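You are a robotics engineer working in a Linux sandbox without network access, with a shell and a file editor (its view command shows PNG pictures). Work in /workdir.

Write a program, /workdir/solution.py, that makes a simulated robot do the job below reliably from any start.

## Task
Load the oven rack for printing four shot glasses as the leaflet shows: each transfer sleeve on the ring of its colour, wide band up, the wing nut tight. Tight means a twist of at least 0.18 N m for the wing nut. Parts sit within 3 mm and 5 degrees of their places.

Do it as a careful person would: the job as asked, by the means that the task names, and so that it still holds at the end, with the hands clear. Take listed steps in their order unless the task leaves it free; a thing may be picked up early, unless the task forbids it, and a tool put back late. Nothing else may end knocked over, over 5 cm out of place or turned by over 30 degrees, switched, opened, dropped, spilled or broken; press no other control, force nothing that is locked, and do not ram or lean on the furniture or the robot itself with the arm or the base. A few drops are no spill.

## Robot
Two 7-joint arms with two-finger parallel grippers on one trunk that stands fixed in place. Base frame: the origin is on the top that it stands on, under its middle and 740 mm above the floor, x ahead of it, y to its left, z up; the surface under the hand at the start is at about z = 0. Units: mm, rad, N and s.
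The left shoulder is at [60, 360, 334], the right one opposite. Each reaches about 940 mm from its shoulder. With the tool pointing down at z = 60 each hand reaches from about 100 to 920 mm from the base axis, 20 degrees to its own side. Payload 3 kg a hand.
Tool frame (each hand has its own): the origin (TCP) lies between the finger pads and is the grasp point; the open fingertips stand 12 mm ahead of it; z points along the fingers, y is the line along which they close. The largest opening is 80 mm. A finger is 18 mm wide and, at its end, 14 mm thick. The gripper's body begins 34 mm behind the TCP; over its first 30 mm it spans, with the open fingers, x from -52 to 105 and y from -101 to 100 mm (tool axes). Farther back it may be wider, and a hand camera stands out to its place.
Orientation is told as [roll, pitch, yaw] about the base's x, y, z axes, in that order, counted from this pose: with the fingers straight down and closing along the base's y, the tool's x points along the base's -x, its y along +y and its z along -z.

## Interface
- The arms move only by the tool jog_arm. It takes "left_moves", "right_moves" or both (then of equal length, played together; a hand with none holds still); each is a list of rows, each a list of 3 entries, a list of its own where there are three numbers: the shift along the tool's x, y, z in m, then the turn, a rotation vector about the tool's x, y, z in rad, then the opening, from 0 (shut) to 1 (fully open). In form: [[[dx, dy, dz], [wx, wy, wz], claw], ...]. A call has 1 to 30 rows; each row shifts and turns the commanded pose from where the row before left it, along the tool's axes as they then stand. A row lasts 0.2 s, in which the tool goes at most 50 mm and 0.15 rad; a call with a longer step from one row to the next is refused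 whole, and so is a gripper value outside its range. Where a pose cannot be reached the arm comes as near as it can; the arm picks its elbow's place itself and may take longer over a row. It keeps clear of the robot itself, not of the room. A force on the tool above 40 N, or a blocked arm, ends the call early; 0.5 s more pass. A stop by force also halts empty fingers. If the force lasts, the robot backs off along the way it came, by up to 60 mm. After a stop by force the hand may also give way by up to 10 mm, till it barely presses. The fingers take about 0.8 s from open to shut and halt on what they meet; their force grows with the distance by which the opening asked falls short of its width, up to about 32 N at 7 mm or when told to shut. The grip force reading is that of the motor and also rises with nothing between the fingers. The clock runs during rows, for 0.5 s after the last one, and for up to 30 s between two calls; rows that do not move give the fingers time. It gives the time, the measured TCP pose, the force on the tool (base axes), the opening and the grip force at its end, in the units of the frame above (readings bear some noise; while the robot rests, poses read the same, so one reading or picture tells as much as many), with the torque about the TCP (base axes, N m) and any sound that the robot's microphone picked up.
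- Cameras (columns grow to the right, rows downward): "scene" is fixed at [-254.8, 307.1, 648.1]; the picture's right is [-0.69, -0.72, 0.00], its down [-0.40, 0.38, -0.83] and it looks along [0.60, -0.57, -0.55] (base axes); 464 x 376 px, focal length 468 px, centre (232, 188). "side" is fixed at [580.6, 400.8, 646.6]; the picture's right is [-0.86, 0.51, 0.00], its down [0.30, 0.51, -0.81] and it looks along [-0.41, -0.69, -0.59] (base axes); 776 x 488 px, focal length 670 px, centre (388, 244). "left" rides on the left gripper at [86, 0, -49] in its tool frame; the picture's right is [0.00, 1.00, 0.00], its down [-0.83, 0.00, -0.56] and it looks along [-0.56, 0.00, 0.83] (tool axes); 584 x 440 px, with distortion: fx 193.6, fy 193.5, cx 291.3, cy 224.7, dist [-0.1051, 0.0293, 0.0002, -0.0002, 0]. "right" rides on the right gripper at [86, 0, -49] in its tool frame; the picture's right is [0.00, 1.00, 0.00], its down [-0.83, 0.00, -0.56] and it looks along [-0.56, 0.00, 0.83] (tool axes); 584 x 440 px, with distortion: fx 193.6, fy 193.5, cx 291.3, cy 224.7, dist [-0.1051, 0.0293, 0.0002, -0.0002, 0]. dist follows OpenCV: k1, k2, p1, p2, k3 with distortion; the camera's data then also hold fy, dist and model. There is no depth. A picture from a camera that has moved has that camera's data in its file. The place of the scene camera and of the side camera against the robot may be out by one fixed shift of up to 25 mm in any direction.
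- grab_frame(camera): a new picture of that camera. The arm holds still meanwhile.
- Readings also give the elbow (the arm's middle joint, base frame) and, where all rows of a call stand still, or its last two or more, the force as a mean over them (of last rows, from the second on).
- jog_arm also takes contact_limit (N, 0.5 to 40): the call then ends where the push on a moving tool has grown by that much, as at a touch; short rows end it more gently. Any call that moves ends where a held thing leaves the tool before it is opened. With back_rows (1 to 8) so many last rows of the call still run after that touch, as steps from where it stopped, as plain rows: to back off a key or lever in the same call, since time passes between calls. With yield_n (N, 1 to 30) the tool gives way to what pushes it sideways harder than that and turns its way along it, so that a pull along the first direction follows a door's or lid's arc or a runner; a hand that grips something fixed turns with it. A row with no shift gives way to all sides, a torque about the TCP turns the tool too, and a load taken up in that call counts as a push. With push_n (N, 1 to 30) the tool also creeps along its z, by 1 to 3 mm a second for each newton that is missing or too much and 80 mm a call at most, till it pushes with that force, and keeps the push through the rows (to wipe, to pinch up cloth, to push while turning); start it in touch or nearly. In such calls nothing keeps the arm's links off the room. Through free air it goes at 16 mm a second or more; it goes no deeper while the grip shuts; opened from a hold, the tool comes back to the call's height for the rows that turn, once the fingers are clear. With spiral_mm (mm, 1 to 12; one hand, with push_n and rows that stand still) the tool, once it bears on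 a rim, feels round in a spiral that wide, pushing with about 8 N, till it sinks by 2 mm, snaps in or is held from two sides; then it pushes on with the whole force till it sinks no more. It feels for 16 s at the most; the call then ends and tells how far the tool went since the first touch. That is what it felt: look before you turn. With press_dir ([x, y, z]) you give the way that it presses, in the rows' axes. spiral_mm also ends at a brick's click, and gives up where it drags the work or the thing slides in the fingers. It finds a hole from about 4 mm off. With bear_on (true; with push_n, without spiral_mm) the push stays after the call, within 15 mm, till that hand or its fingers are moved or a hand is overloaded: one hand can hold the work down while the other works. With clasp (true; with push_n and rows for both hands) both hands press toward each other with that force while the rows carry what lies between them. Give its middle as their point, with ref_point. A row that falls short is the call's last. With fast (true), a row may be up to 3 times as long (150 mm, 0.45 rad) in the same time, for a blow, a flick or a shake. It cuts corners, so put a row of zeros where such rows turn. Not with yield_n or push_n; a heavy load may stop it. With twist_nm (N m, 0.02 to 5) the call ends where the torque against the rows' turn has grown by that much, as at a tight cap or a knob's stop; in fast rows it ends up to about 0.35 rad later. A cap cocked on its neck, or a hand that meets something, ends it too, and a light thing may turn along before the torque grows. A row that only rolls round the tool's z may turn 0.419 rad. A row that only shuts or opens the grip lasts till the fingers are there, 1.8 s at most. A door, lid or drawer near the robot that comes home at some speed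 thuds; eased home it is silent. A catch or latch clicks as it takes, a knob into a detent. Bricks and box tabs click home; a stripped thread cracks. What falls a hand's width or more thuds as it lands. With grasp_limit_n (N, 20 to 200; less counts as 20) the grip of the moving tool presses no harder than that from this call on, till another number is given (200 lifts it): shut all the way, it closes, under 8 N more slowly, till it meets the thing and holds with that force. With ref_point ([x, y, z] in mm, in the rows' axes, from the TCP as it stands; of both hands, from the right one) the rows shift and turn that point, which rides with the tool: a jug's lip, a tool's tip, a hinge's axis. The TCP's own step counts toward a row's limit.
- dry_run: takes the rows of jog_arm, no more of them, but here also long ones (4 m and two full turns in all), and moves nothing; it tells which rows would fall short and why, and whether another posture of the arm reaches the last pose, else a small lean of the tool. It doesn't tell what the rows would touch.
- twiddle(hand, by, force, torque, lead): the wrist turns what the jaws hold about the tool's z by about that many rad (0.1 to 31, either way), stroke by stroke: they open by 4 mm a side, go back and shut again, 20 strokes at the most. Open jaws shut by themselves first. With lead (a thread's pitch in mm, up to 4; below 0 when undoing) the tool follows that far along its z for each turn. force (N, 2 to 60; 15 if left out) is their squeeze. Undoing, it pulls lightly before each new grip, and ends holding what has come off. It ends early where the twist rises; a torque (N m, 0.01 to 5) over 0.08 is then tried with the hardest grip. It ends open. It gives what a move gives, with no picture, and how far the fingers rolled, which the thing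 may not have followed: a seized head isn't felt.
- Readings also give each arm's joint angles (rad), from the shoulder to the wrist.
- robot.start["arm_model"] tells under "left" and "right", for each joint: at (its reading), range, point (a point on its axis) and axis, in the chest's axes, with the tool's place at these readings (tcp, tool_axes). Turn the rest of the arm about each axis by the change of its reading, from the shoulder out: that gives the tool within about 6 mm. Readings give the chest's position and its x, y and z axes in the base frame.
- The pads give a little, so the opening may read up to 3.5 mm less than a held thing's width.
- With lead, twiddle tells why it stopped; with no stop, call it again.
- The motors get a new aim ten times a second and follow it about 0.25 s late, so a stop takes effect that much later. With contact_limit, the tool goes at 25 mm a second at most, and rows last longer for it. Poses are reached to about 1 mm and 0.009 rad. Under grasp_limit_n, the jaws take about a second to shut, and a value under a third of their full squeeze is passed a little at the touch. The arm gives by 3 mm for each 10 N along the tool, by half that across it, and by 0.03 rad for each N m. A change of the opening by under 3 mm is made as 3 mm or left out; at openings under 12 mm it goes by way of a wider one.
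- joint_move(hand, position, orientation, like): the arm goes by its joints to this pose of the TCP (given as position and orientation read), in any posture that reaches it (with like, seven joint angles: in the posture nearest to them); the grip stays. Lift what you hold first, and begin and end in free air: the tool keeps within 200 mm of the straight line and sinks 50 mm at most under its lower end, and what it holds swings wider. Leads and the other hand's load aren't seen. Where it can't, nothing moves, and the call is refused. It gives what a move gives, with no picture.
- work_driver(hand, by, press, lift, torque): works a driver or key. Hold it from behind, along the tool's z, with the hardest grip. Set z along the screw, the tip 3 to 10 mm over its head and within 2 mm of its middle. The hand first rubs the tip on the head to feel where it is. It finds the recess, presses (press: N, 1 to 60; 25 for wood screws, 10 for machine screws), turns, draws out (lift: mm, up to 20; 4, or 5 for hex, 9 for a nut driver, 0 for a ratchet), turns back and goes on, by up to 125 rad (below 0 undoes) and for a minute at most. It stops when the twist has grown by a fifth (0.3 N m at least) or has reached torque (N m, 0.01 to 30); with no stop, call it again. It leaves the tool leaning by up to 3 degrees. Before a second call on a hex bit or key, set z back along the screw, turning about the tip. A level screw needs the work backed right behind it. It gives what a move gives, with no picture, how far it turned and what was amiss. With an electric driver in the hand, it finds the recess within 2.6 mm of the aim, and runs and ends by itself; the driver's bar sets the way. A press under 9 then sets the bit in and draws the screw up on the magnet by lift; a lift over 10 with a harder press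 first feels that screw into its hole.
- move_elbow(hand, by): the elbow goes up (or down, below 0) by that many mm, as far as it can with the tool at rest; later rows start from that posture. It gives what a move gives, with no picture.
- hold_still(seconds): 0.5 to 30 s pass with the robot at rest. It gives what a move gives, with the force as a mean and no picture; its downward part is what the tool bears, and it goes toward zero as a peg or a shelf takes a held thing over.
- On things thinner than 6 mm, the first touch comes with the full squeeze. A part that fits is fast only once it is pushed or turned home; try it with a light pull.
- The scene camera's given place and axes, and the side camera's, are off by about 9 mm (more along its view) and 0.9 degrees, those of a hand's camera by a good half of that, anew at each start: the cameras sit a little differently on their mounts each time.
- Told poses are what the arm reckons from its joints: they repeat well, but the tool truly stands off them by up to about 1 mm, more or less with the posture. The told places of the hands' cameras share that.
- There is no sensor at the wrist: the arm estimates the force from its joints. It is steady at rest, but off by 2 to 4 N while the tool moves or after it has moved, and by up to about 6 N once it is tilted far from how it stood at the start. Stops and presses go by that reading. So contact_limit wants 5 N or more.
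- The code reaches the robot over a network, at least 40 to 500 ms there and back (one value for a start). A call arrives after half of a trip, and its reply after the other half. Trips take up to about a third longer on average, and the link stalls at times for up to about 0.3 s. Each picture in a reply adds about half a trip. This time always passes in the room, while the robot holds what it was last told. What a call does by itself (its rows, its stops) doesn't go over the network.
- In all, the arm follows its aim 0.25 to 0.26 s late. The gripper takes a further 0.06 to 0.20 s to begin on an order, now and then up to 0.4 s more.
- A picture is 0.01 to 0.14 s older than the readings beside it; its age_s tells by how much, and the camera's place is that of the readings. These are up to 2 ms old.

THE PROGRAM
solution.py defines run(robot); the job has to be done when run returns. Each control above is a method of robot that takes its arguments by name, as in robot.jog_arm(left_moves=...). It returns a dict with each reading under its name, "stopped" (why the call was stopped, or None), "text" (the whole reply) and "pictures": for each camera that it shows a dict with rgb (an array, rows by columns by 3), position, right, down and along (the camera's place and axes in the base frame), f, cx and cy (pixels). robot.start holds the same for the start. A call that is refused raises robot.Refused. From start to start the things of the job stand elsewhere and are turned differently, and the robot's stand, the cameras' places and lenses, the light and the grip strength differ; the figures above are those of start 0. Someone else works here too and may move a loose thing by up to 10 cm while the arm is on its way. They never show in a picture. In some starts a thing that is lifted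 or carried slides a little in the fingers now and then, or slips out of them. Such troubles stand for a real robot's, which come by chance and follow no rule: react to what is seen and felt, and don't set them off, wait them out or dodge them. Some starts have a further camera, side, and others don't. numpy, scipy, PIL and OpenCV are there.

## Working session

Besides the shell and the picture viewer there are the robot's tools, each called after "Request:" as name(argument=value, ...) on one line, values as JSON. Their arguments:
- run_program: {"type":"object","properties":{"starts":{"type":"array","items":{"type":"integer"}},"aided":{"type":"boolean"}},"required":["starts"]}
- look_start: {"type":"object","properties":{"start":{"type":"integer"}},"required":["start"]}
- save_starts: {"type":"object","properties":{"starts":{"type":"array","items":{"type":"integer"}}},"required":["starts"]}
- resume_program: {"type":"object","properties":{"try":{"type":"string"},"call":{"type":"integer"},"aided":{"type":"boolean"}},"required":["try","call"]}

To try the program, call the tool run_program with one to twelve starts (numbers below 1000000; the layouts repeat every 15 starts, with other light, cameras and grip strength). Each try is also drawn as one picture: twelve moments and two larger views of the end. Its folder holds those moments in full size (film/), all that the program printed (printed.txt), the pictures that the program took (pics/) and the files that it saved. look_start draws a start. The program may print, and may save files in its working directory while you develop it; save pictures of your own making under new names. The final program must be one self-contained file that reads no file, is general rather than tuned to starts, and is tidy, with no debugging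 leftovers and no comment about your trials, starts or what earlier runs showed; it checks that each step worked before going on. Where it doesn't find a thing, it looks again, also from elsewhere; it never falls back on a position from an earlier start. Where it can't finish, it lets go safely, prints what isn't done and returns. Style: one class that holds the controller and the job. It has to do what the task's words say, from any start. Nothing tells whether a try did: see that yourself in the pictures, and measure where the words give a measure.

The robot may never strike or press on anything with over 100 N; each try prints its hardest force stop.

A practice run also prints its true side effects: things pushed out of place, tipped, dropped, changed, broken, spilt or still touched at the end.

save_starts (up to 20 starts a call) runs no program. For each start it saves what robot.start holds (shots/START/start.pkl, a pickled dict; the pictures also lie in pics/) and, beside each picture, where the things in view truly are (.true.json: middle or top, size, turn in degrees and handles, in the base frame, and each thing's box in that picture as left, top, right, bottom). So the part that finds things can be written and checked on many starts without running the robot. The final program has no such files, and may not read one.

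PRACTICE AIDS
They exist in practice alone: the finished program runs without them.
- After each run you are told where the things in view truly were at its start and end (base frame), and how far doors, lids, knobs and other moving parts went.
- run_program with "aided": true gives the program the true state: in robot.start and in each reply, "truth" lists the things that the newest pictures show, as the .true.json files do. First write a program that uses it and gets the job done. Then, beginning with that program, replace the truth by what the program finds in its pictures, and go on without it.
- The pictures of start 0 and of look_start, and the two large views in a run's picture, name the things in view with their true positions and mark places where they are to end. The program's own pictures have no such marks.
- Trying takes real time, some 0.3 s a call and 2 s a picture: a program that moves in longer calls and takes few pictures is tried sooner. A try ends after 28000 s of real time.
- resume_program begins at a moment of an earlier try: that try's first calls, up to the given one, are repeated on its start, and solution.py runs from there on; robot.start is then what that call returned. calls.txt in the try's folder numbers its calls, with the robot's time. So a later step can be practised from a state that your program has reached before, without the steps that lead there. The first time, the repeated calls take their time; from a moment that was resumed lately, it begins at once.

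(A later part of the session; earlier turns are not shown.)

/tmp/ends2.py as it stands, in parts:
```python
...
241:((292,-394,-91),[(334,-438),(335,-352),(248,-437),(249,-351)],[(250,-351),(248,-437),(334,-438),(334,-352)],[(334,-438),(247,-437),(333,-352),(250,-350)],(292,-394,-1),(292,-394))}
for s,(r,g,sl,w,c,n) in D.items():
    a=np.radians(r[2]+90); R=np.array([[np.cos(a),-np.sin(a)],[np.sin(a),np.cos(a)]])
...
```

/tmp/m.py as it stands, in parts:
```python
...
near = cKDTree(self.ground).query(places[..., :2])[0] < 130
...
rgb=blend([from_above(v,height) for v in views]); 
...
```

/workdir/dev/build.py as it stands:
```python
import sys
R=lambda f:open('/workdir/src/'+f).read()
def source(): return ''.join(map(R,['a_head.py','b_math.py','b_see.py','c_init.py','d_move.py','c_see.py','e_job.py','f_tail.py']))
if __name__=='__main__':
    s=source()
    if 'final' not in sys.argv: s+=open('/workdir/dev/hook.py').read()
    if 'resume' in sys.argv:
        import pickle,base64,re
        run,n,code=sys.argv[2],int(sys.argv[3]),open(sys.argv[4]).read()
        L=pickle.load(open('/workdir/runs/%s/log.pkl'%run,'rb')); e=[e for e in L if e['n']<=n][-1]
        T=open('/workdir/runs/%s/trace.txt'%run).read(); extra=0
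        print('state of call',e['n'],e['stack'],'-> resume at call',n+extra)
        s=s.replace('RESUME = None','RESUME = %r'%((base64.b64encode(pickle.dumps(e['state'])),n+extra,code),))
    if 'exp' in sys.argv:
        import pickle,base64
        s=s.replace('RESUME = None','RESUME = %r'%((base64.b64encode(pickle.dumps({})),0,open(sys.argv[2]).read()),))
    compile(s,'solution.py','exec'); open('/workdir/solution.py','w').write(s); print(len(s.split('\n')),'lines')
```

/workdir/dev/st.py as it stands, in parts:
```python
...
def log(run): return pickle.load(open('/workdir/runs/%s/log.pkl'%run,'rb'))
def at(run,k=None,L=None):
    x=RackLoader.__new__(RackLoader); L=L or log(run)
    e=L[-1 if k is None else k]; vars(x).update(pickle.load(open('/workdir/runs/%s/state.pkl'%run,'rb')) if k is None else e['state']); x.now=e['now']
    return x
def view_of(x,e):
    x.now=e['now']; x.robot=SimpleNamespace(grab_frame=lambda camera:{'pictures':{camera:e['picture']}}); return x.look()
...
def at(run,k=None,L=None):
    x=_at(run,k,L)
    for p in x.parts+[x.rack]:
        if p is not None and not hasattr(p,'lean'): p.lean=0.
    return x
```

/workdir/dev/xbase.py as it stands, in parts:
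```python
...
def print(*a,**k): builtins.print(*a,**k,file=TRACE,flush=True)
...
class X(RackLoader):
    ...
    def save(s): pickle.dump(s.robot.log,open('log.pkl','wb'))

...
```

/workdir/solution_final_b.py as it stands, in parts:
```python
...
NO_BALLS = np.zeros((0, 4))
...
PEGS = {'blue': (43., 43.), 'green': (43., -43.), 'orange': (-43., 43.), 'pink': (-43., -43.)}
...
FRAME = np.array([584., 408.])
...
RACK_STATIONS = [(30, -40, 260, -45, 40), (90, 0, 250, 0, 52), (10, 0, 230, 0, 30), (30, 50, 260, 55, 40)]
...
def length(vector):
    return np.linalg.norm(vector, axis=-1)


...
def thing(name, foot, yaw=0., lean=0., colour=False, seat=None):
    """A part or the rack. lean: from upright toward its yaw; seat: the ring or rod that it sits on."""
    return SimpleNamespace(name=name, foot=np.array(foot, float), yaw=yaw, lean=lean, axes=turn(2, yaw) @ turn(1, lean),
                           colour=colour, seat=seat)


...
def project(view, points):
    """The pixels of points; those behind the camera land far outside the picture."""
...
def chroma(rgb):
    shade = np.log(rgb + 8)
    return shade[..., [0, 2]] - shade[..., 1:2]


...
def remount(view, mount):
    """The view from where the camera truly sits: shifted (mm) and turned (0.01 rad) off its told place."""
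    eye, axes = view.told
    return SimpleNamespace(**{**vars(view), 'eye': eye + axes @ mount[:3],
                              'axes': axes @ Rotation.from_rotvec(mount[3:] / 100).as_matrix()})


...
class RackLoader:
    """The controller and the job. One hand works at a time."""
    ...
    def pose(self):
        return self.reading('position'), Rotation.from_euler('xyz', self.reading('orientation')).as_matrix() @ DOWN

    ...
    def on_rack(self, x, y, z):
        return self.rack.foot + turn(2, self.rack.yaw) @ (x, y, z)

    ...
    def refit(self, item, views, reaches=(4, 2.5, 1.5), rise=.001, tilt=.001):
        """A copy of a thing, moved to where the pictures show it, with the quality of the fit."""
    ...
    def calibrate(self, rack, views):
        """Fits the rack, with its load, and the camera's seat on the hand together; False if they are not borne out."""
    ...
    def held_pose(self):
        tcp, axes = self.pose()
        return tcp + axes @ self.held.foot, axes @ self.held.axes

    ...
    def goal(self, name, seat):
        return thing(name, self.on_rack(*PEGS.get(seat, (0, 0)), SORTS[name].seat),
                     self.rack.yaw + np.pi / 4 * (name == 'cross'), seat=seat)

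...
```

```bash
cd /workdir; python - <<'E'
import re
s=open('/tmp/ends2.py').read()
new='''D.update({
242:((272,-267,-93),[(317,-226),(231,-223),(227,-309),(314,-313)],[(231,-223),(227,-309),(313,-312),(316,-226)],[(313,-311),(316,-226),(231,-223),(227,-308)],(272,-267,-3),(272,-267)),
243:((281,-381,-86),[(326,-420),(320,-335),(235,-341),(241,-426)],[(235,-340),(242,-426),(325,-420),(320,-334)],[(320,-334),(325,-420),(242,-427),(235,-340)],(280,-381,4),(281,-381)),
244:((285,-395,-92),[(325,-440),(329,-353),(240,-435),(244,-350)],[(244,-350),(240,-436),(325,-440),(329,-352)],[(324,-440),(329,-352),(240,-437),(244,-349)],(284,-395,-2),(285,-395)),
245:((283,-383,-93),[(324,-427),(328,-343),(238,-424),(242,-338)],[(242,-337),(239,-424),(323,-427),(327,-343)],[(323,-427),(327,-343),(239,-425),(242,-338)],(283,-383,-3),(283,-383)),
246:((277,-398,-85),[(323,-437),(317,-352),(238,-444),(231,-359)],[(231,-360),(238,-443),(323,-437),(317,-352)],[(324,-436),(238,-443),(316,-351),(231,-360)],(277,-397,5),(277,-398)),
247:((271,-291,-81),[(307,-242),(320,-327),(236,-340),(222,-254)],[(222,-254),(237,-341),(321,-327),(308,-242)],[(309,-243),(320,-327),(236,-340),(221,-253)],(271,-291,9),(271,-291)),
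248:((274,-371,-93),[(315,-416),(320,-331),(233,-326),(229,-413)],[(234,-327),(230,-413),(315,-416),(320,-330)],[(319,-330),(315,-415),(230,-413),(233,-327)],(275,-371,-3),(274,-371)),
249:((264,-366,-91),[(306,-410),(306,-324),(220,-409),(221,-323)],[(221,-322),(220,-409),(306,-409),(306,-324)],[(305,-408),(305,-325),(220,-409),(221,-323)],(264,-366,-1),(264,-366)),
250:((281,-382,-92),[(323,-427),(326,-341),(236,-422),(240,-337)],[(240,-337),(237,-423),(322,-427),(326,-341)],[(322,-427),(325,-342),(237,-423),(240,-337)],(281,-382,-2),(281,-382)),
251:((293,-384,-89),[(337,-425),(335,-340),(251,-427),(249,-342)],[(250,-342),(251,-427),(338,-425),(336,-341)],[(337,-423),(335,-342),(251,-428),(250,-341)],(294,-383,1),(293,-384)),
252:((284,-392,-94),[(323,-438),(331,-352),(245,-346),(238,-431)],[(245,-346),(238,-432),(323,-438),(330,-352)],[(323,-437),(330,-352),(238,-432),(245,-346)],(284,-391,-94),(284,-392)),
253:((282,-383,-90),[(325,-425),(324,-340),(239,-426),(238,-340)],[(239,-340),(239,-426),(325,-425),(324,-341)],[(325,-425),(325,-341),(239,-426),(239,-339)],(282,-382,0),(282,-383))})
for s,(r,g'''
open('/tmp/ends3.py','w').write(s.replace('for s,(r,g',new))
E
python /tmp/ends3.py | tail -12; ls /tmp/*.py; sed -n 1,270p src/b_see.py | grep -n "wrap" ; grep -n "wrap\|'sleeve'\|'glass'" src/b_math.py; cat runs/072_start251/pics/$(ls runs/072_start251/pics | grep left.json | tail -1)
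```

```text
242 glass 1.5 sleeve 1.3 wrap 1.2 cross 0.0/0 deg nut 0.0
243 glass 1.3 sleeve 2.1 wrap 2.1 cross 1.0/0 deg nut 0.0
244 glass 1.6 sleeve 1.6 wrap 2.5 cross 1.0/0 deg nut 0.0
245 glass 1.2 sleeve 1.4 wrap 1.8 cross 0.0/0 deg nut 0.0
246 glass 1.1 sleeve 1.6 wrap 1.6 cross 1.0/0 deg nut 0.0
247 glass 1.3 sleeve 1.9 wrap 2.6 cross 0.0/0 deg nut 0.0
248 glass 1.3 sleeve 1.8 wrap 1.8 cross 1.0/0 deg nut 0.0
249 glass 1.8 sleeve 1.8 wrap 3.0 cross 0.0/0 deg nut 0.0
250 glass 1.6 sleeve 0.7 wrap 1.5 cross 0.0/0 deg nut 0.0
251 glass 1.3 sleeve 1.8 wrap 3.3 cross 1.4/0 deg nut 0.0
252 glass 1.1 sleeve 0.9 wrap 1.3 cross 1.0/0 deg nut 0.0
253 glass 1.0 sleeve 1.4 wrap 1.0 cross 1.0/0 deg nut 0.0
/tmp/a.py
/tmp/b.py
/tmp/c.py
/tmp/cov.py
/tmp/d.py
/tmp/e.py
/tmp/e228.py
/tmp/ends.py
/tmp/ends2.py
/tmp/ends3.py
/tmp/f.py
/tmp/g.py
/tmp/h.py
/tmp/i.py
/tmp/j.py
/tmp/k.py
/tmp/l.py
/tmp/m.py
/tmp/n.py
/tmp/p.py
/tmp/s.py
/tmp/s2.py
/tmp/t.py
/tmp/t2.py
/tmp/w.py
74:ROUND = ('glass', 'sleeve', 'wrap')
78:    'wrap': tube(22, 26, 64),
{"position": [295.1, -472.3, 235.1], "right": [-1.0, -0.0035, -0.0002], "down": [-0.003, 0.8294, 0.5586], "along": [-0.0018, 0.5586, -0.8294], "f": 193.6, "cx": 291.3, "cy": 224.7, "fy": 193.5, "dist": [-0.1051, 0.0293, 0.0002, -0.0002, 0], "model": "radial", "age_s": 0.016}
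```

View /workdir/runs/072_start250/film.png

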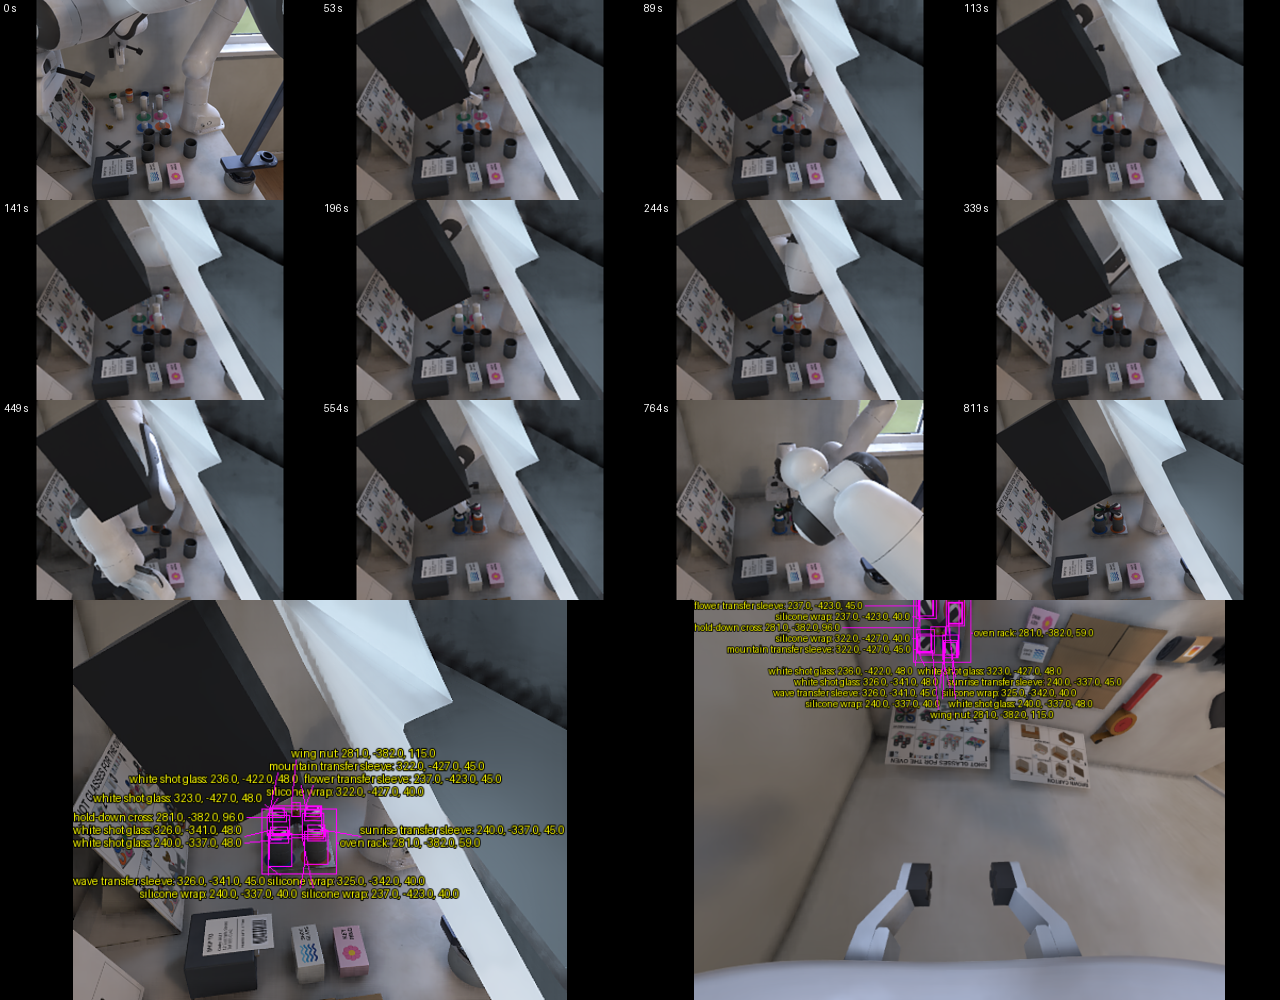

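```bash
cd /workdir; cat /tmp/w.py | head -40; sed -n 60,135p src/b_math.py; cat >> /tmp/ends3.py <<'E'
O={k:[] for k in 'gsw'}
for s,(r,g,sl,w,c,n) in D.items():
    a=np.radians(r[2]+90); R=np.array([[np.cos(a),-np.sin(a)],[np.sin(a),np.cos(a)]])
    P=np.array([(-43,43),(-43,-43),(43,-43),(43,43)])@R.T+r[:2]
    for k,L in zip('gsw',(g,sl,w)):
        L=np.array(L); O[k].append(L[np.linalg.norm(L[:,None]-P,axis=2).argmin(0)]-P)
for k in O: print(k,'mean',np.mean(O[k],0).round(1).tolist(),'sd',np.std(O[k],0).round(1).tolist())
E
python /tmp/ends3.py | tail -3
```

```text
exec(open('/workdir/dev/st.py').read())
import glob
for f in sorted(glob.glob('/workdir/runs/05[57]_*/log.pkl'))[int(sys.argv[1])::2]:
    run=f.split('/')[-2]
    try: L=log(run)
    except Exception: continue
    ks=[k for k,e in enumerate(L) if 'inspect' in e['stack'] and sum(p.name=='wrap' and bool(p.seat) for p in e['state']['parts'])==4 and not any(p.name=='cross' and p.seat for p in e['state']['parts'])]
    if not ks: continue
    x=at(run,ks[0],L); x.leeway=0.; views=[view_of(x,L[k]) for k in ks]
    x.rack=x.refit(x.rack,views,(3,2,1.5)); out=[]
    for seat in ('orange','pink','green','blue'):
        p=[p for p in x.parts if p.name=='wrap' and p.seat==seat][0]; keep=x.parts
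        g=[p for p in x.parts if p.name=='glass' and p.seat==seat][0]
        x.parts=[q for q in keep if q.seat!=seat]; w=x.refit(p,views,(3,2,1.5)); x.parts=keep
        d=(w.foot-x.on_rack(*PEGS[seat],0))[:2]; out.append('%5.1f %5.1f |%.1f| q%.2f'%(*d,length(d),w.quality))
    print(run,len(views),'  '.join(out),flush=True); del L
    mirror = np.diag([1, SIDE[hand], 1])
    axes6 = mirror @ axes @ mirror @ turn(2, -q7)
    span = tcp @ mirror - apply(axes6, WRIST_TO_TCP) - SHOULDER
    upper, fore = length(UPPER_ARM), length(FOREARM)
    bend = ((span ** 2).sum(-1) - upper ** 2 - fore ** 2) / (2 * upper * fore)
    q4 = np.arccos(np.clip(bend, -1, 1)) + np.arccos(UPPER_ARM[2] / upper) + np.arccos(FOREARM[2] / fore)
    span4, span6 = apply(turn(1, -q4), UPPER_ARM) + FOREARM, apply(inverse(axes6), span)
    tip = span4[..., 2] / np.hypot(span6[..., 0], span6[..., 2])
    q6 = np.arctan2(-span6[..., 0], span6[..., 2]) + wrist_branch * np.arccos(np.clip(tip, -1, 1))
    q6 = fold(q6 - 1.3) + 1.3
    span5 = apply(turn(1, q6), span6)
    q5 = fold(np.arctan2(span4[..., 1], span4[..., 0]) - np.arctan2(span5[..., 1], span5[..., 0]))
    axes3 = axes6 @ turn(1, -q6) @ turn(2, -q5) @ turn(1, -q4)
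    q1 = np.arctan2(shoulder_branch * axes3[..., 1, 2], shoulder_branch * axes3[..., 0, 2])
    q2 = shoulder_branch * np.arccos(np.clip(axes3[..., 2, 2], -1, 1))
    q3 = np.arctan2(shoulder_branch * axes3[..., 2, 1], -shoulder_branch * axes3[..., 2, 0])
    q = np.stack(np.broadcast_arrays(q1, q2, q3, q4, q5, q6, q7), -1)
    return q, np.where((abs(bend) < 1) & (abs(tip) < 1), slack_of(q), -1)


def glide(hand, q, shift):
    """The postures after a straight shift of the tool, which the robot makes with the least motion of its joints.

    Also their distance on the way to the nearest joint limit or singular posture, where the elbow may swing anywhere
    (-1: out of reach).
    """
    (axes, start), slack = link_frames(q)[7], np.inf
    for share in (.15, .35, .55, .75, .9, 1, 1):
        frames = link_frames(q)
        spin, tcp = axes @ inverse(frames[7][0]), frames[7][1]
        pivots = np.stack([link[..., 2 - joint % 2] for joint, (link, _) in enumerate(frames[1:])], -2)
        rates = np.concatenate([np.cross(pivots, np.stack([tcp - origin for _, origin in frames[1:]], -2)) / 300, pivots], -1)
        miss = np.concatenate([(start + share * shift * (1, SIDE[hand], 1) - tcp) / 300,
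                               (spin - inverse(spin))[..., [2, 0, 1], [1, 2, 0]] / 2], -1)
        square = inverse(rates) @ rates + 1e-3 * np.eye(6)
        q = q + (rates @ np.linalg.solve(square, miss[..., None]))[..., 0]
        firmness = 3 * np.sqrt(np.linalg.eigvalsh(square)[..., 0]) - .24
        slack = np.minimum(slack, np.minimum(slack_of(q), np.maximum(firmness, .03)))
    return q, np.where(length(miss) < .01, slack, -1)


def placed(balls, axes, origin):
    centres = balls[..., :3] @ inverse(axes) + origin[..., None, :]
    return np.concatenate([centres, np.broadcast_to(balls[..., 3:], centres.shape[:-1] + (1,))], -1)


def arm_balls(hand, q):
    return [placed(balls, *frame) * [1, SIDE[hand], 1, 1] for balls, frame in zip(LINKS, link_frames(q))]


def hand_balls(hand, opening):
    finger = FINGER + [0, opening / 2, 0, 0]
    return np.vstack([LINKS[7] * [1, SIDE[hand], 1, 1], PALM, finger, finger * [1, -1, 1, 1]])


def ball_gap(first, second):
    """The least distance between two sets of balls."""
    a, b = first[..., :3], second[..., :3]
    square = (a * a).sum(-1)[..., :, None] + (b * b).sum(-1)[..., None, :] - 2 * a @ inverse(b)
    return (np.sqrt(np.maximum(square, 0)) - first[..., :, None, 3] - second[..., None, :, 3]).min((-1, -2))


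def post_gap(balls, posts):
    """The least distance between balls and upright posts (x, y, radius, top)."""
    balls, posts = balls.astype(np.float32), posts.astype(np.float32)
    beside = np.hypot(balls[..., None, 0] - posts[:, 0], balls[..., None, 1] - posts[:, 1]) - posts[:, 2]
    above = balls[..., None, 2] - posts[:, 3]
    gap = np.hypot(np.maximum(beside, 0), np.maximum(above, 0)) + np.minimum(np.maximum(beside, above), 0)
    return (gap.min(-1, initial=1e3) - balls[..., 3]).min(-1)


def heading(yaw):
    return np.stack([np.cos(yaw), np.sin(yaw), np.zeros_like(yaw)], -1)


def part_balls(name):
g mean [[-0.0, 0.1], [-0.2, 0.1], [-0.2, -0.0], [-0.0, -0.1]] sd [[0.6, 0.6], [0.5, 0.8], [0.6, 0.6], [0.7, 0.4]]
s mean [[0.2, 0.2], [-0.1, -0.0], [-0.5, 0.2], [-0.1, 0.0]] sd [[0.5, 0.7], [0.8, 0.7], [0.7, 0.6], [1.1, 0.8]]
w mean [[0.0, 0.5], [-0.2, -0.3], [-0.6, 0.7], [-0.3, -0.2]] sd [[0.5, 1.0], [0.7, 0.8], [0.8, 1.0], [1.1, 1.1]]
```

```bash
cd /workdir; sed -n 1,175p src/b_see.py
```

```text
def project(view, points):
    """The pixels of points; those behind the camera land far outside the picture."""
    local = (points - view.eye) @ view.axes
    depth = np.maximum(local[..., 2], .01)
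    x, y = local[..., 0] / depth, local[..., 1] / depth
    k1, k2, p1, p2, k3 = view.dist
    square = np.minimum(x * x + y * y, 4.5)
    gain = 1 + square * (k1 + square * (k2 + square * k3)) + 2 * (p1 * y.clip(-3, 3) + p2 * x.clip(-3, 3))
    flat = np.stack([x * gain + p2 * square, y * gain + p1 * square], -1)
    return (flat * view.focal + view.centre).clip(-9e3, 9e3)


def sample(image, pixels):
    """The image's values at pixels; zero outside it."""
    grid = pixels.reshape(-1, pixels.shape[-2], 2).astype(np.float32)
    return cv2.remap(image, grid, None, cv2.INTER_LINEAR).reshape(pixels.shape[:-1] + image.shape[2:])


def shadowed(eye, points, balls):
    """Which points lie behind one of the balls."""
    rays, centres = points - eye, balls[:, :3] - eye
    far = length(rays)[..., None]
    along = np.minimum(rays / far @ centres.T, far)
    return (((centres ** 2).sum(1) - along * (2 * rays / far @ centres.T - along) < balls[:, 3] ** 2) & (along > 0)).any(-1)


def chroma(rgb):
    shade = np.log(rgb + 8)
    return shade[..., [0, 2]] - shade[..., 1:2]


def likeness(tint, name):
    """How near chroma values come to a named colour: 0 to 1."""
    own = np.array(TINTS[name], np.float32)
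    along = tint @ own / length(own)
    aside = tint[..., 0] * own[1] / length(own) - tint[..., 1] * own[0] / length(own)
    return np.clip(along / length(own) / .4 - .5, 0, 1) * np.exp(-(aside / (.28 * np.maximum(along, .05))) ** 2 / 2)


def edge_field(rgb, floor):
    """Edge strength (0 to 1) with the doubled angle of its normal, as two channels."""
    shade = np.log(rgb + 20)
    dx, dy = (cv2.Sobel(shade, cv2.CV_32F, axis, 1 - axis, scale=1 / 8) for axis in (0, 1))
    tensor = cv2.GaussianBlur(np.dstack([(dx * dx - dy * dy).sum(2), 2 * (dx * dy).sum(2), (dx * dx + dy * dy).sum(2)]),
                              (0, 0), .8)
    return tensor[..., :2] / (tensor[..., 2:] + floor ** 2)


def circle(radius, z, centre=(0, 0), count=48):
    return heading(np.arange(count) * 2 * np.pi / count) * radius + (*centre, z)


def slab(corners, normal):
    return np.vstack([np.add(corners, normal), np.subtract(corners, normal)]).astype(float)


def shape(solids, rims=(), bore=None):
    """solids: convex point sets; rims: closed lines on top; bore: the upper and lower rim of a tube."""
    return SimpleNamespace(solids=solids, rims=list(rims), bore=bore)


def tube(inner, outer, height):
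    return shape([np.vstack([circle(outer, 0), circle(outer, height)])], [circle(outer, height)],
                 (circle(inner, height), circle(inner, 0)))


BAR = [(x * reach, y * half, 1.5) for reach, half in ((66, 9), (69.5, 7.5), (71, 4)) for x in (-1, 1) for y in (-1, 1)]
WING = [(x, 0, z) for x, z in ((8, 1), (14.8, 5.9), (17.6, 8.7), (19.7, 12.4), (20.7, 16.2), (20.2, 19.5), (18.5, 21.6),
                              (15.9, 22), (12.9, 20.7), (10, 17.9), (7.9, 14.3), (6.9, 10.4))]
BRASS = np.vstack([circle(6.6, 12, count=12), [(side * x, 0, z) for side in (-1, 1) for x, z in
                                               ((11, 8), (11, 15), (14, 10), (14, 18), (17, 12), (17, 19), (18.5, 16))]])
ROUND = ('glass', 'sleeve', 'wrap')
SHAPES = {
    'glass': shape([np.vstack([circle(19, 0), circle(19, 78), circle(17.5, 80)])], [circle(18.5, 79.4)]),
    'sleeve': tube(19.9, 20.4, 74),
    'wrap': tube(22, 26, 64),
    'cross': shape([slab(BAR, (0, 0, 1.5)), slab(BAR, (0, 0, 1.5))[:, [1, 0, 2]], np.vstack([circle(13, 0), circle(13, 16)])],
                   [circle(13, 16), circle(5, 16)]),
    'nut': shape([np.vstack([circle(9, 0), circle(9, 12.2)]), slab(WING, (0, 1.8, 0)), slab(WING, (0, 1.8, 0)) * (-1, 1, 1)],
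                 [circle(9, 12.2), circle(4.3, 12.2)]),
    'rack': shape([], [circle(RING_RADIUS, PLATE, peg) for peg in PEGS.values()])}


def outline(name, eye, spacing):
    """Points along the edges of a shape that show from an eye, and their tangents, in the shape's frame."""
    form = SHAPES[name]
    if name in ROUND and eye[2] < 0:
        mirror, top = np.array([1, 1, -1]), SORTS[name].height * UP
        points, tangents = outline(name, top + eye * mirror, spacing)
        return top + points * mirror, tangents * mirror
    gaze = np.linalg.svd([eye - (0, 0, 20)])[2]

    def flat(points):
        local = (points - eye) @ gaze.T
        return local[:, 1:] / abs(local[:, :1])

    def along(corners):
        closed = np.vstack([corners, corners[:1]])
        run = np.r_[0, np.cumsum(length(np.diff(flat(closed), axis=0)))]
        at = np.linspace(0, run[-1], max(int(run[-1] / spacing), 8), endpoint=False)
        before, after = (np.stack([np.interp((at + step) % run[-1], run, line) for line in closed.T], 1)
                         for step in (-spacing / 3, spacing / 3))
        return np.hstack([(before + after) / 2, after - before])

    def depth(points, corners):
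        """How far inside the corners' outline the points appear."""
        hull = cv2.convexHull(flat(corners).astype(np.float32))[:, 0].astype(float)
        sides = np.roll(hull, -1, 0) - hull
        inward = sides[:, ::-1] * (-1, 1) / (length(sides)[:, None] + 1e-12)
        return (flat(points[:, :3]) @ inward.T - (hull * inward).sum(1)).min(1)

    edges = []
    for solid in form.solids:
        edge = along(solid[cv2.convexHull(flat(solid).astype(np.float32), returnPoints=False)[:, 0]])
        for other in form.solids:
            edge = edge[(depth(edge, other) < -spacing / 4) | (other is solid)]
        edges.append(edge)
    for rim in form.rims if eye[2] > form.rims[0][0, 2] else ():
        edge = along(rim)
        edges.append(edge[depth(edge, form.solids[0]) > spacing] if len(form.solids) == 1 else edge)
    if form.bore and eye[2] > form.bore[0][0, 2]:
        top, foot = map(along, form.bore)
        edges += [top[depth(top, form.solids[0]) > spacing], foot[depth(foot, form.bore[0]) > spacing]]
    edges = np.vstack(edges)
    return edges[:, :3], edges[:, 3:] / length(edges[:, 3:])[:, None]


def edge_offsets(view, points, tangents, reach):
    """Searches across an outline for edges: their pixels, the normals and the edges' strengths (0 to 1)."""
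    pixels = project(view, points)
    ahead = project(view, points + .1 * tangents) - pixels
    ahead /= length(ahead)[:, None] + 1e-9
    normals = ahead[:, ::-1] * (1, -1)
    steps = np.arange(-reach - 1.5, reach + 1.6, .5)
    across = pixels[:, None] + steps[:, None] * normals[:, None]
    profile = np.mean([sample(view.rgb, across + side * ahead[:, None]) for side in (-1.2, 0, 1.2)], 0)
    slope = length((profile[:, 3:] - profile[:, :-3]) / (profile.mean(1, keepdims=True) + 20)) / 1.5
    steps = (steps[3:] + steps[:-3])[1:-1] / 2
    left, middle, right = slope[:, :-2], slope[:, 1:-1], slope[:, 2:]
    merit = np.sqrt(middle) * np.exp(-(steps / reach) ** 2) * (middle >= np.maximum(left, right))
    best = np.arange(len(points)), merit.argmax(1)
    left, middle, right = left[best], middle[best], right[best]
    offset = steps[best[1]] + np.clip((left - right) / (left - 2 * middle + right - 1e-9) / 4, -.25, .25)
    strength = (merit[best] > 0) * middle ** 4 / (middle ** 4 + (1.3 * view.floor) ** 4)
    return pixels + offset[:, None] * normals, normals, strength


def in_sight(view, points, blockers=NO_BALLS):
    inside = (abs(project(view, points) - FRAME / 2) < FRAME / 2 - 4).all(-1)
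    return inside & ~shadowed(view.eye, points, np.vstack([view.robot, view.load, blockers]))


def remount(view, mount):
    """The view from where the camera truly sits: shifted (mm) and turned (0.01 rad) off its told place."""
    eye, axes = view.told
    return SimpleNamespace(**{**vars(view), 'eye': eye + axes @ mount[:3],
                              'axes': axes @ Rotation.from_rotvec(mount[3:] / 100).as_matrix()})


def match(sights, spread, reaches):
    """Fits outlines to the edges in pictures; gives the parameters and the share of the outlines that is borne out.

    sights: (shape, blockers, stage), where stage(parameters) gives a view and the shape's foot and axes.
    spread: how far from zero each parameter is expected. reaches: the search width of each round, in pixels.
    """
    params, steps = np.zeros(len(spread)), np.eye(len(spread)) * .01

    def misses(at, stage, points, pixels, normals):
        view, foot, axes = stage(at)
        return ((project(view, foot + points @ axes.T) - pixels) * normals).sum(1)

    for reach in reaches:
        miss, slope, strength = [np.zeros(0)], [np.zeros((0, len(spread)))], [np.zeros(0)]
```

```bash
cd /workdir; cat > /tmp/w2.py <<'E'
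exec(open('/workdir/dev/st.py').read())
import glob,json
from PIL import Image
def load(f,mount):
    j=json.load(open(f)); rgb=cv2.GaussianBlur(np.array(Image.open(f[:-4]+'png').convert('RGB')).astype(np.float32),(0,0),.6); shade=np.log(rgb+20)
    told=Rotation.from_matrix(np.stack([j[k] for k in ('right','down','along')],1)).as_matrix()
    return remount(SimpleNamespace(rgb=rgb,told=(np.array(j['position']),told),focal=(j['f'],j['fy']),dist=j['dist'],centre=(j['cx']-.5,j['cy']-.5),robot=np.array([[0,0,-900,1.]]),load=NO_BALLS,floor=np.median(length(shade[2:]-shade[:-2])),grey=np.median(rgb[::4,::4]),white=np.median(chroma(rgb[::4,::4]),(0,1))),mount)
src=open('/tmp/ends3.py').read(); exec(src[:src.index('for s,(r,g')])
for s in map(int,sys.argv[1:]):
    d=glob.glob('/workdir/runs/07[12]_start%d'%s)[0]; r=D[s][0]; foot=np.array([r[0],r[1],0.])
    fs=sorted(glob.glob(d+'/pics/*_right.json'))[1:]; P=np.array([json.load(open(f))['position'] for f in fs])-foot
    st=np.array(RACK_STATIONS)[:,:3]; near=length(P[:,None]-st).min(1)<7
    runs=[];k=0
    while k<len(fs):
        j=k
        while j<len(fs) and near[j]: j+=1
        if j-k>=2: runs.append(list(range(k,j)))
        k=j+1
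    x=RackLoader.__new__(RackLoader); x.hand='right'; x.mount={'right':np.zeros(6)}; x.rack=thing('rack',foot,np.radians(r[2]+90)); x.parts=[]
    x.parts=[x.goal('wrap',c) for c in PEGS]
    views=[load(fs[k],np.zeros(6)) for k in runs[-2]]
    ok=x.calibrate(x.rack,views); x.rack=x.refit(x.rack,views,(3,2,1.5)); out=[]
    for seat in ('orange','pink','green','blue'):
        p=[p for p in x.parts if p.seat==seat][0]; w=x.refit(p,views,(3,2,1.5))
        dd=(w.foot-x.on_rack(*PEGS[seat],0))[:2]; out.append('%5.1f %5.1f |%.1f| q%.2f'%(*dd,length(dd),w.quality))
    print(s,ok,len(runs),len(views),x.rack.foot[:2].round(1),'  '.join(out),flush=True)
E
python /tmp/w2.py $(seq 230 253)
```

```text
230 True 4 4 [ 281.8 -382.1]  -0.2   0.6 |0.6| q0.60   -0.6  -0.1 |0.6| q0.57   -0.3   1.2 |1.2| q0.52   -0.5  -1.2 |1.3| q0.51
231 True 5 4 [ 277.1 -397.3]   0.5  -0.1 |0.5| q0.51   -1.5  -2.2 |2.6| q0.48   -0.6   0.7 |1.0| q0.38   -0.9   0.4 |1.0| q0.34
232 True 5 4 [ 272.1 -292.1]   0.0   0.1 |0.1| q0.61   -0.0   0.1 |0.1| q0.56   -1.1  -1.5 |1.9| q0.54    0.5  -0.4 |0.7| q0.49
233 True 4 4 [ 274.2 -369.2]  -0.2  -0.0 |0.2| q0.54    0.3  -0.1 |0.3| q0.53   -0.6   1.1 |1.3| q0.44    0.1   1.2 |1.2| q0.50
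234 True 4 4 [ 263.2 -369.1]   0.4   0.7 |0.8| q0.56   -0.7  -1.0 |1.2| q0.57   -0.8   0.4 |0.9| q0.52   -0.4   0.7 |0.8| q0.54
235 True 5 4 [ 281.4 -381.5]  -0.2   0.8 |0.8| q0.58    0.4  -0.0 |0.4| q0.52   -0.2   0.7 |0.7| q0.44   -0.3  -0.4 |0.5| q0.49
236 True 5 3 [ 292.6 -384.2]  -0.2   1.1 |1.1| q0.56   -0.6  -1.0 |1.2| q0.52   -0.7  -0.5 |0.9| q0.42   -0.7  -0.5 |0.8| q0.47
237 True 4 4 [ 283.5 -389.8]   0.0   1.9 |1.9| q0.58   -0.1  -0.3 |0.3| q0.57   -0.6   0.7 |1.0| q0.46   -0.1  -0.4 |0.4| q0.47
238 True 4 4 [ 276.7 -384.2]  -0.3   0.2 |0.4| q0.57   -0.3   0.5 |0.6| q0.57    0.0   1.0 |1.0| q0.49    0.6   1.1 |1.3| q0.47
239 True 4 4 [ 285.5 -391.1]   0.7   0.7 |1.0| q0.52    0.1  -0.4 |0.4| q0.54   -0.8   0.6 |1.0| q0.46   -0.4  -0.8 |0.9| q0.48
240 True 5 4 [ 253.7 -264.4]  -0.3  -0.3 |0.4| q0.58   -0.8   0.5 |1.0| q0.57    0.3  -0.4 |0.5| q0.50    0.0  -0.8 |0.8| q0.50
241 True 6 4 [ 291.4 -394.4]  -0.1   0.2 |0.2| q0.56   -0.5  -0.7 |0.9| q0.53   -0.1  -0.4 |0.4| q0.48   -1.3  -0.4 |1.4| q0.37
242 True 4 4 [ 272.4 -267.5]  -0.1  -0.2 |0.3| q0.53   -0.4  -0.1 |0.4| q0.55   -0.6   0.6 |0.8| q0.42   -1.5  -0.0 |1.5| q0.46
243 True 4 4 [ 280.1 -380.8]  -0.3   0.8 |0.8| q0.53    1.2  -0.5 |1.3| q0.48   -1.3  -0.0 |1.3| q0.35   -0.3   0.4 |0.5| q0.48
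244 True 4 3 [ 284.4 -395.4]   0.4   0.4 |0.5| q0.54    0.6  -1.3 |1.4| q0.52    0.6   0.2 |0.7| q0.39   -1.0   0.5 |1.2| q0.48
245 True 7 4 [ 282.1 -382.2]  -0.2   0.2 |0.2| q0.51    0.9  -0.9 |1.3| q0.47   -0.9   1.3 |1.6| q0.42   -1.2  -0.9 |1.5| q0.43
246 True 6 4 [ 277.8 -398.9]   0.2  -1.3 |1.3| q0.53   -0.1   1.6 |1.6| q0.46    0.3   0.0 |0.3| q0.35   -0.1   0.7 |0.7| q0.39
247 True 6 4 [ 272.6 -290.8]  -1.4   1.3 |1.9| q0.52    0.1  -0.2 |0.2| q0.47   -0.7   0.2 |0.7| q0.45    0.8  -1.3 |1.5| q0.45
248 True 4 4 [ 274.8 -372.1]  -0.1  -0.2 |0.3| q0.54    0.8  -0.6 |1.0| q0.50   -0.9  -0.1 |0.9| q0.40   -0.6   1.3 |1.4| q0.45
249 True 4 4 [ 264.  -366.7]   0.1   0.1 |0.1| q0.57   -0.1  -0.4 |0.4| q0.57   -0.9   1.2 |1.5| q0.48   -1.4  -0.5 |1.5| q0.43
250 True 5 4 [ 280.9 -382.1]   0.2   0.1 |0.2| q0.58   -0.2  -0.1 |0.2| q0.61   -0.8  -0.1 |0.8| q0.51   -1.3  -0.8 |1.5| q0.47
251 True 5 3 [ 293.7 -384.6]   0.0   0.2 |0.2| q0.53   -0.2  -0.4 |0.5| q0.50    0.3   0.4 |0.5| q0.38   -0.9  -1.3 |1.5| q0.42
252 True 4 4 [ 284.5 -392.3]   0.5   0.0 |0.5| q0.58   -0.1  -0.6 |0.7| q0.57   -1.0   0.6 |1.2| q0.49   -0.8   0.2 |0.8| q0.56
253 True 5 4 [ 281.3 -382.6]   0.2   0.5 |0.5| q0.54   -0.1  -0.5 |0.5| q0.53   -0.3   0.7 |0.8| q0.42   -0.2  -1.3 |1.3| q0.44
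```

```bash
cd /workdir; cat > /tmp/w3.py <<'E'
exec(open('/workdir/dev/st.py').read())
import glob
rows=[]
for f in sorted(glob.glob('/workdir/runs/05[457]_*/log.pkl')+glob.glob('/workdir/runs/069*/log.pkl')+glob.glob('/workdir/runs/070*/log.pkl'))[int(sys.argv[1])::2]:
    run=f.split('/')[-2]
    try: L=log(run)
    except Exception: continue
    ks=[k for k,e in enumerate(L) if 'inspect' in e['stack'] and sum(p.name=='wrap' and bool(p.seat) for p in e['state']['parts'])==4 and not any(p.name=='cross' and p.seat for p in e['state']['parts'])]
    if not ks: continue
    x=at(run,ks[0],L); x.leeway=0.; views=[view_of(x,L[k]) for k in ks]
    x.rack=x.refit(x.rack,views,(3,2,1.5)); R=x.rack
    last={}
    for k,e in enumerate(L[:ks[0]]):
        h=e['state']['held']
        if h is not None and h.name=='wrap' and 'insert' in e['stack']:
            y=at(run,k,L); foot,axes=y.held_pose(); tcp,tool=y.pose()
            seat=min(PEGS,key=lambda c:length((y.on_rack(*PEGS[c],0)-foot)[:2])); last[seat]=(foot-y.on_rack(*PEGS[seat],0),tcp-foot,tool)
    for seat in last:
        p=[p for p in x.parts if p.name=='wrap' and p.seat==seat][0]; keep=x.parts
        x.parts=[q for q in keep if q.seat!=seat]; w=x.refit(p,views,(3,2,1.5)); x.parts=keep
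        d=(w.foot-x.on_rack(*PEGS[seat],0))[:2]; aim,arm,tool=last[seat]
        wall=tool[:2,1]*np.sign(arm@tool[:,1]); fwd=np.array([-tool[1,1],tool[0,1]]); fwd*=np.sign(fwd@tool[:2,2] or 1)
        rows.append((list(PEGS).index(seat),d@wall,d@fwd,*d,w.quality,np.degrees(np.arccos(-tool[2,2]))))
    del L
np.save('/tmp/w3_%s.npy'%sys.argv[1],rows)
E
(OMP_NUM_THREADS=1 python /tmp/w3.py 0 & OMP_NUM_THREADS=1 python /tmp/w3.py 1; wait); python - <<'E'
import numpy as np
np.set_printoptions(precision=2,suppress=True,linewidth=200)
r=np.vstack([np.load('/tmp/w3_%d.npy'%k) for k in (0,1)]); print(len(r),'wall,fwd,x,y mean',r[:,1:5].mean(0),'sd',r[:,1:5].std(0))
for k in range(4): print(k,r[r[:,0]==k,1:].mean(0),r[r[:,0]==k,1:5].std(0))
n=np.hypot(r[:,1],r[:,2]); print(np.percentile(n,[50,75,90,97,100])); print(r[n>1.7])
E
```

```text
144 wall,fwd,x,y mean [ 0.55  0.24 -0.19 -0.09] sd [0.78 0.69 0.72 0.94]
0 [ 0.69  0.37 -0.28 -0.37  0.47 33.55] [0.66 0.64 0.68 0.89]
1 [ 0.29  0.45 -0.41  0.04  0.44 35.46] [0.8  0.58 0.61 0.85]
2 [ 0.53 -0.01  0.16  0.46  0.55 34.76] [0.89 0.71 0.68 0.94]
3 [ 0.7   0.15 -0.24 -0.49  0.54 34.67] [0.65 0.72 0.75 0.76]
[1.05 1.42 1.71 2.21 2.6 ]
[[ 0.    1.46  1.01 -0.88 -1.54  0.5  33.97]
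 [ 3.    1.81 -0.74  0.23 -1.94  0.49 33.69]
 [ 2.    1.46  1.06  0.02  1.81  0.58 31.06]
 [ 1.   -2.5   0.43 -0.55 -2.48  0.49 41.21]
 [ 2.    1.83  1.35  0.17  2.26  0.5  33.43]
 [ 0.    1.7   0.19 -0.31 -1.68  0.5  34.15]
 [ 2.    1.53  0.84 -1.38  1.07  0.56 32.89]
 [ 3.    1.9   0.56 -1.04 -1.69  0.52 33.96]
 [ 2.   -1.9   1.77 -1.87 -1.81  0.47 34.36]
 [ 1.    1.23  1.31 -1.65  0.72  0.37 34.58]
 [ 3.    1.19  1.45 -1.74 -0.69  0.58 34.01]
 [ 0.    1.    1.4  -1.56 -0.73  0.52 33.83]
 [ 0.    1.7   1.54 -1.43  1.8   0.52 33.61]
 [ 2.    1.72  0.47 -0.16  1.78  0.56 34.69]
 [ 3.    1.45  1.49 -1.86 -0.92  0.55 33.14]
 [ 3.   -0.49  2.23 -1.91  1.25  0.53 33.97]]
```

```bash
cd /workdir; cat > /tmp/w4.py <<'E'
import sys; S=sys.argv[1]; seat=sys.argv[2]; sys.argv=sys.argv[:1]
exec(open('/tmp/w2.py').read())
from PIL import ImageDraw
s=int(S); d=glob.glob('/workdir/runs/07[12]_start%d'%s)[0]; r=D[s][0]; foot=np.array([r[0],r[1],0.])
rack=thing('rack',foot,np.radians(r[2]+90)); P=rack.foot+rack.axes@(*PEGS[seat],72)
fs=sorted(glob.glob(d+'/pics/*_right.json')+glob.glob(d+'/pics/*_left.json'))[2:]
tiles=[]
for f in fs[-60:]:
    v=load(f,np.zeros(6)); px=project(v,P[None])[0]; dist=length(v.eye-P)
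    if dist<260 and (abs(px-FRAME/2)<FRAME/2-25).all():
        h=int(45*193/dist); im=Image.open(f[:-4]+'png').convert('RGB').crop((int(px[0]-h),int(px[1]-h),int(px[0]+h),int(px[1]+h))).resize((240,240),Image.LANCZOS).point(lambda v:int(255*(v/255)**.6))
        ImageDraw.Draw(im).text((4,4),f.split('/')[-1][:9],fill='yellow'); tiles.append(np.array(im))
tiles=tiles[-28:]
while len(tiles)%7: tiles.append(0*tiles[0])
Image.fromarray(np.vstack([np.hstack(tiles[k:k+7]) for k in range(0,len(tiles),7)])).save('/tmp/v.png')
E
python /tmp/w4.py 251 green
```

```text
(no output)
```

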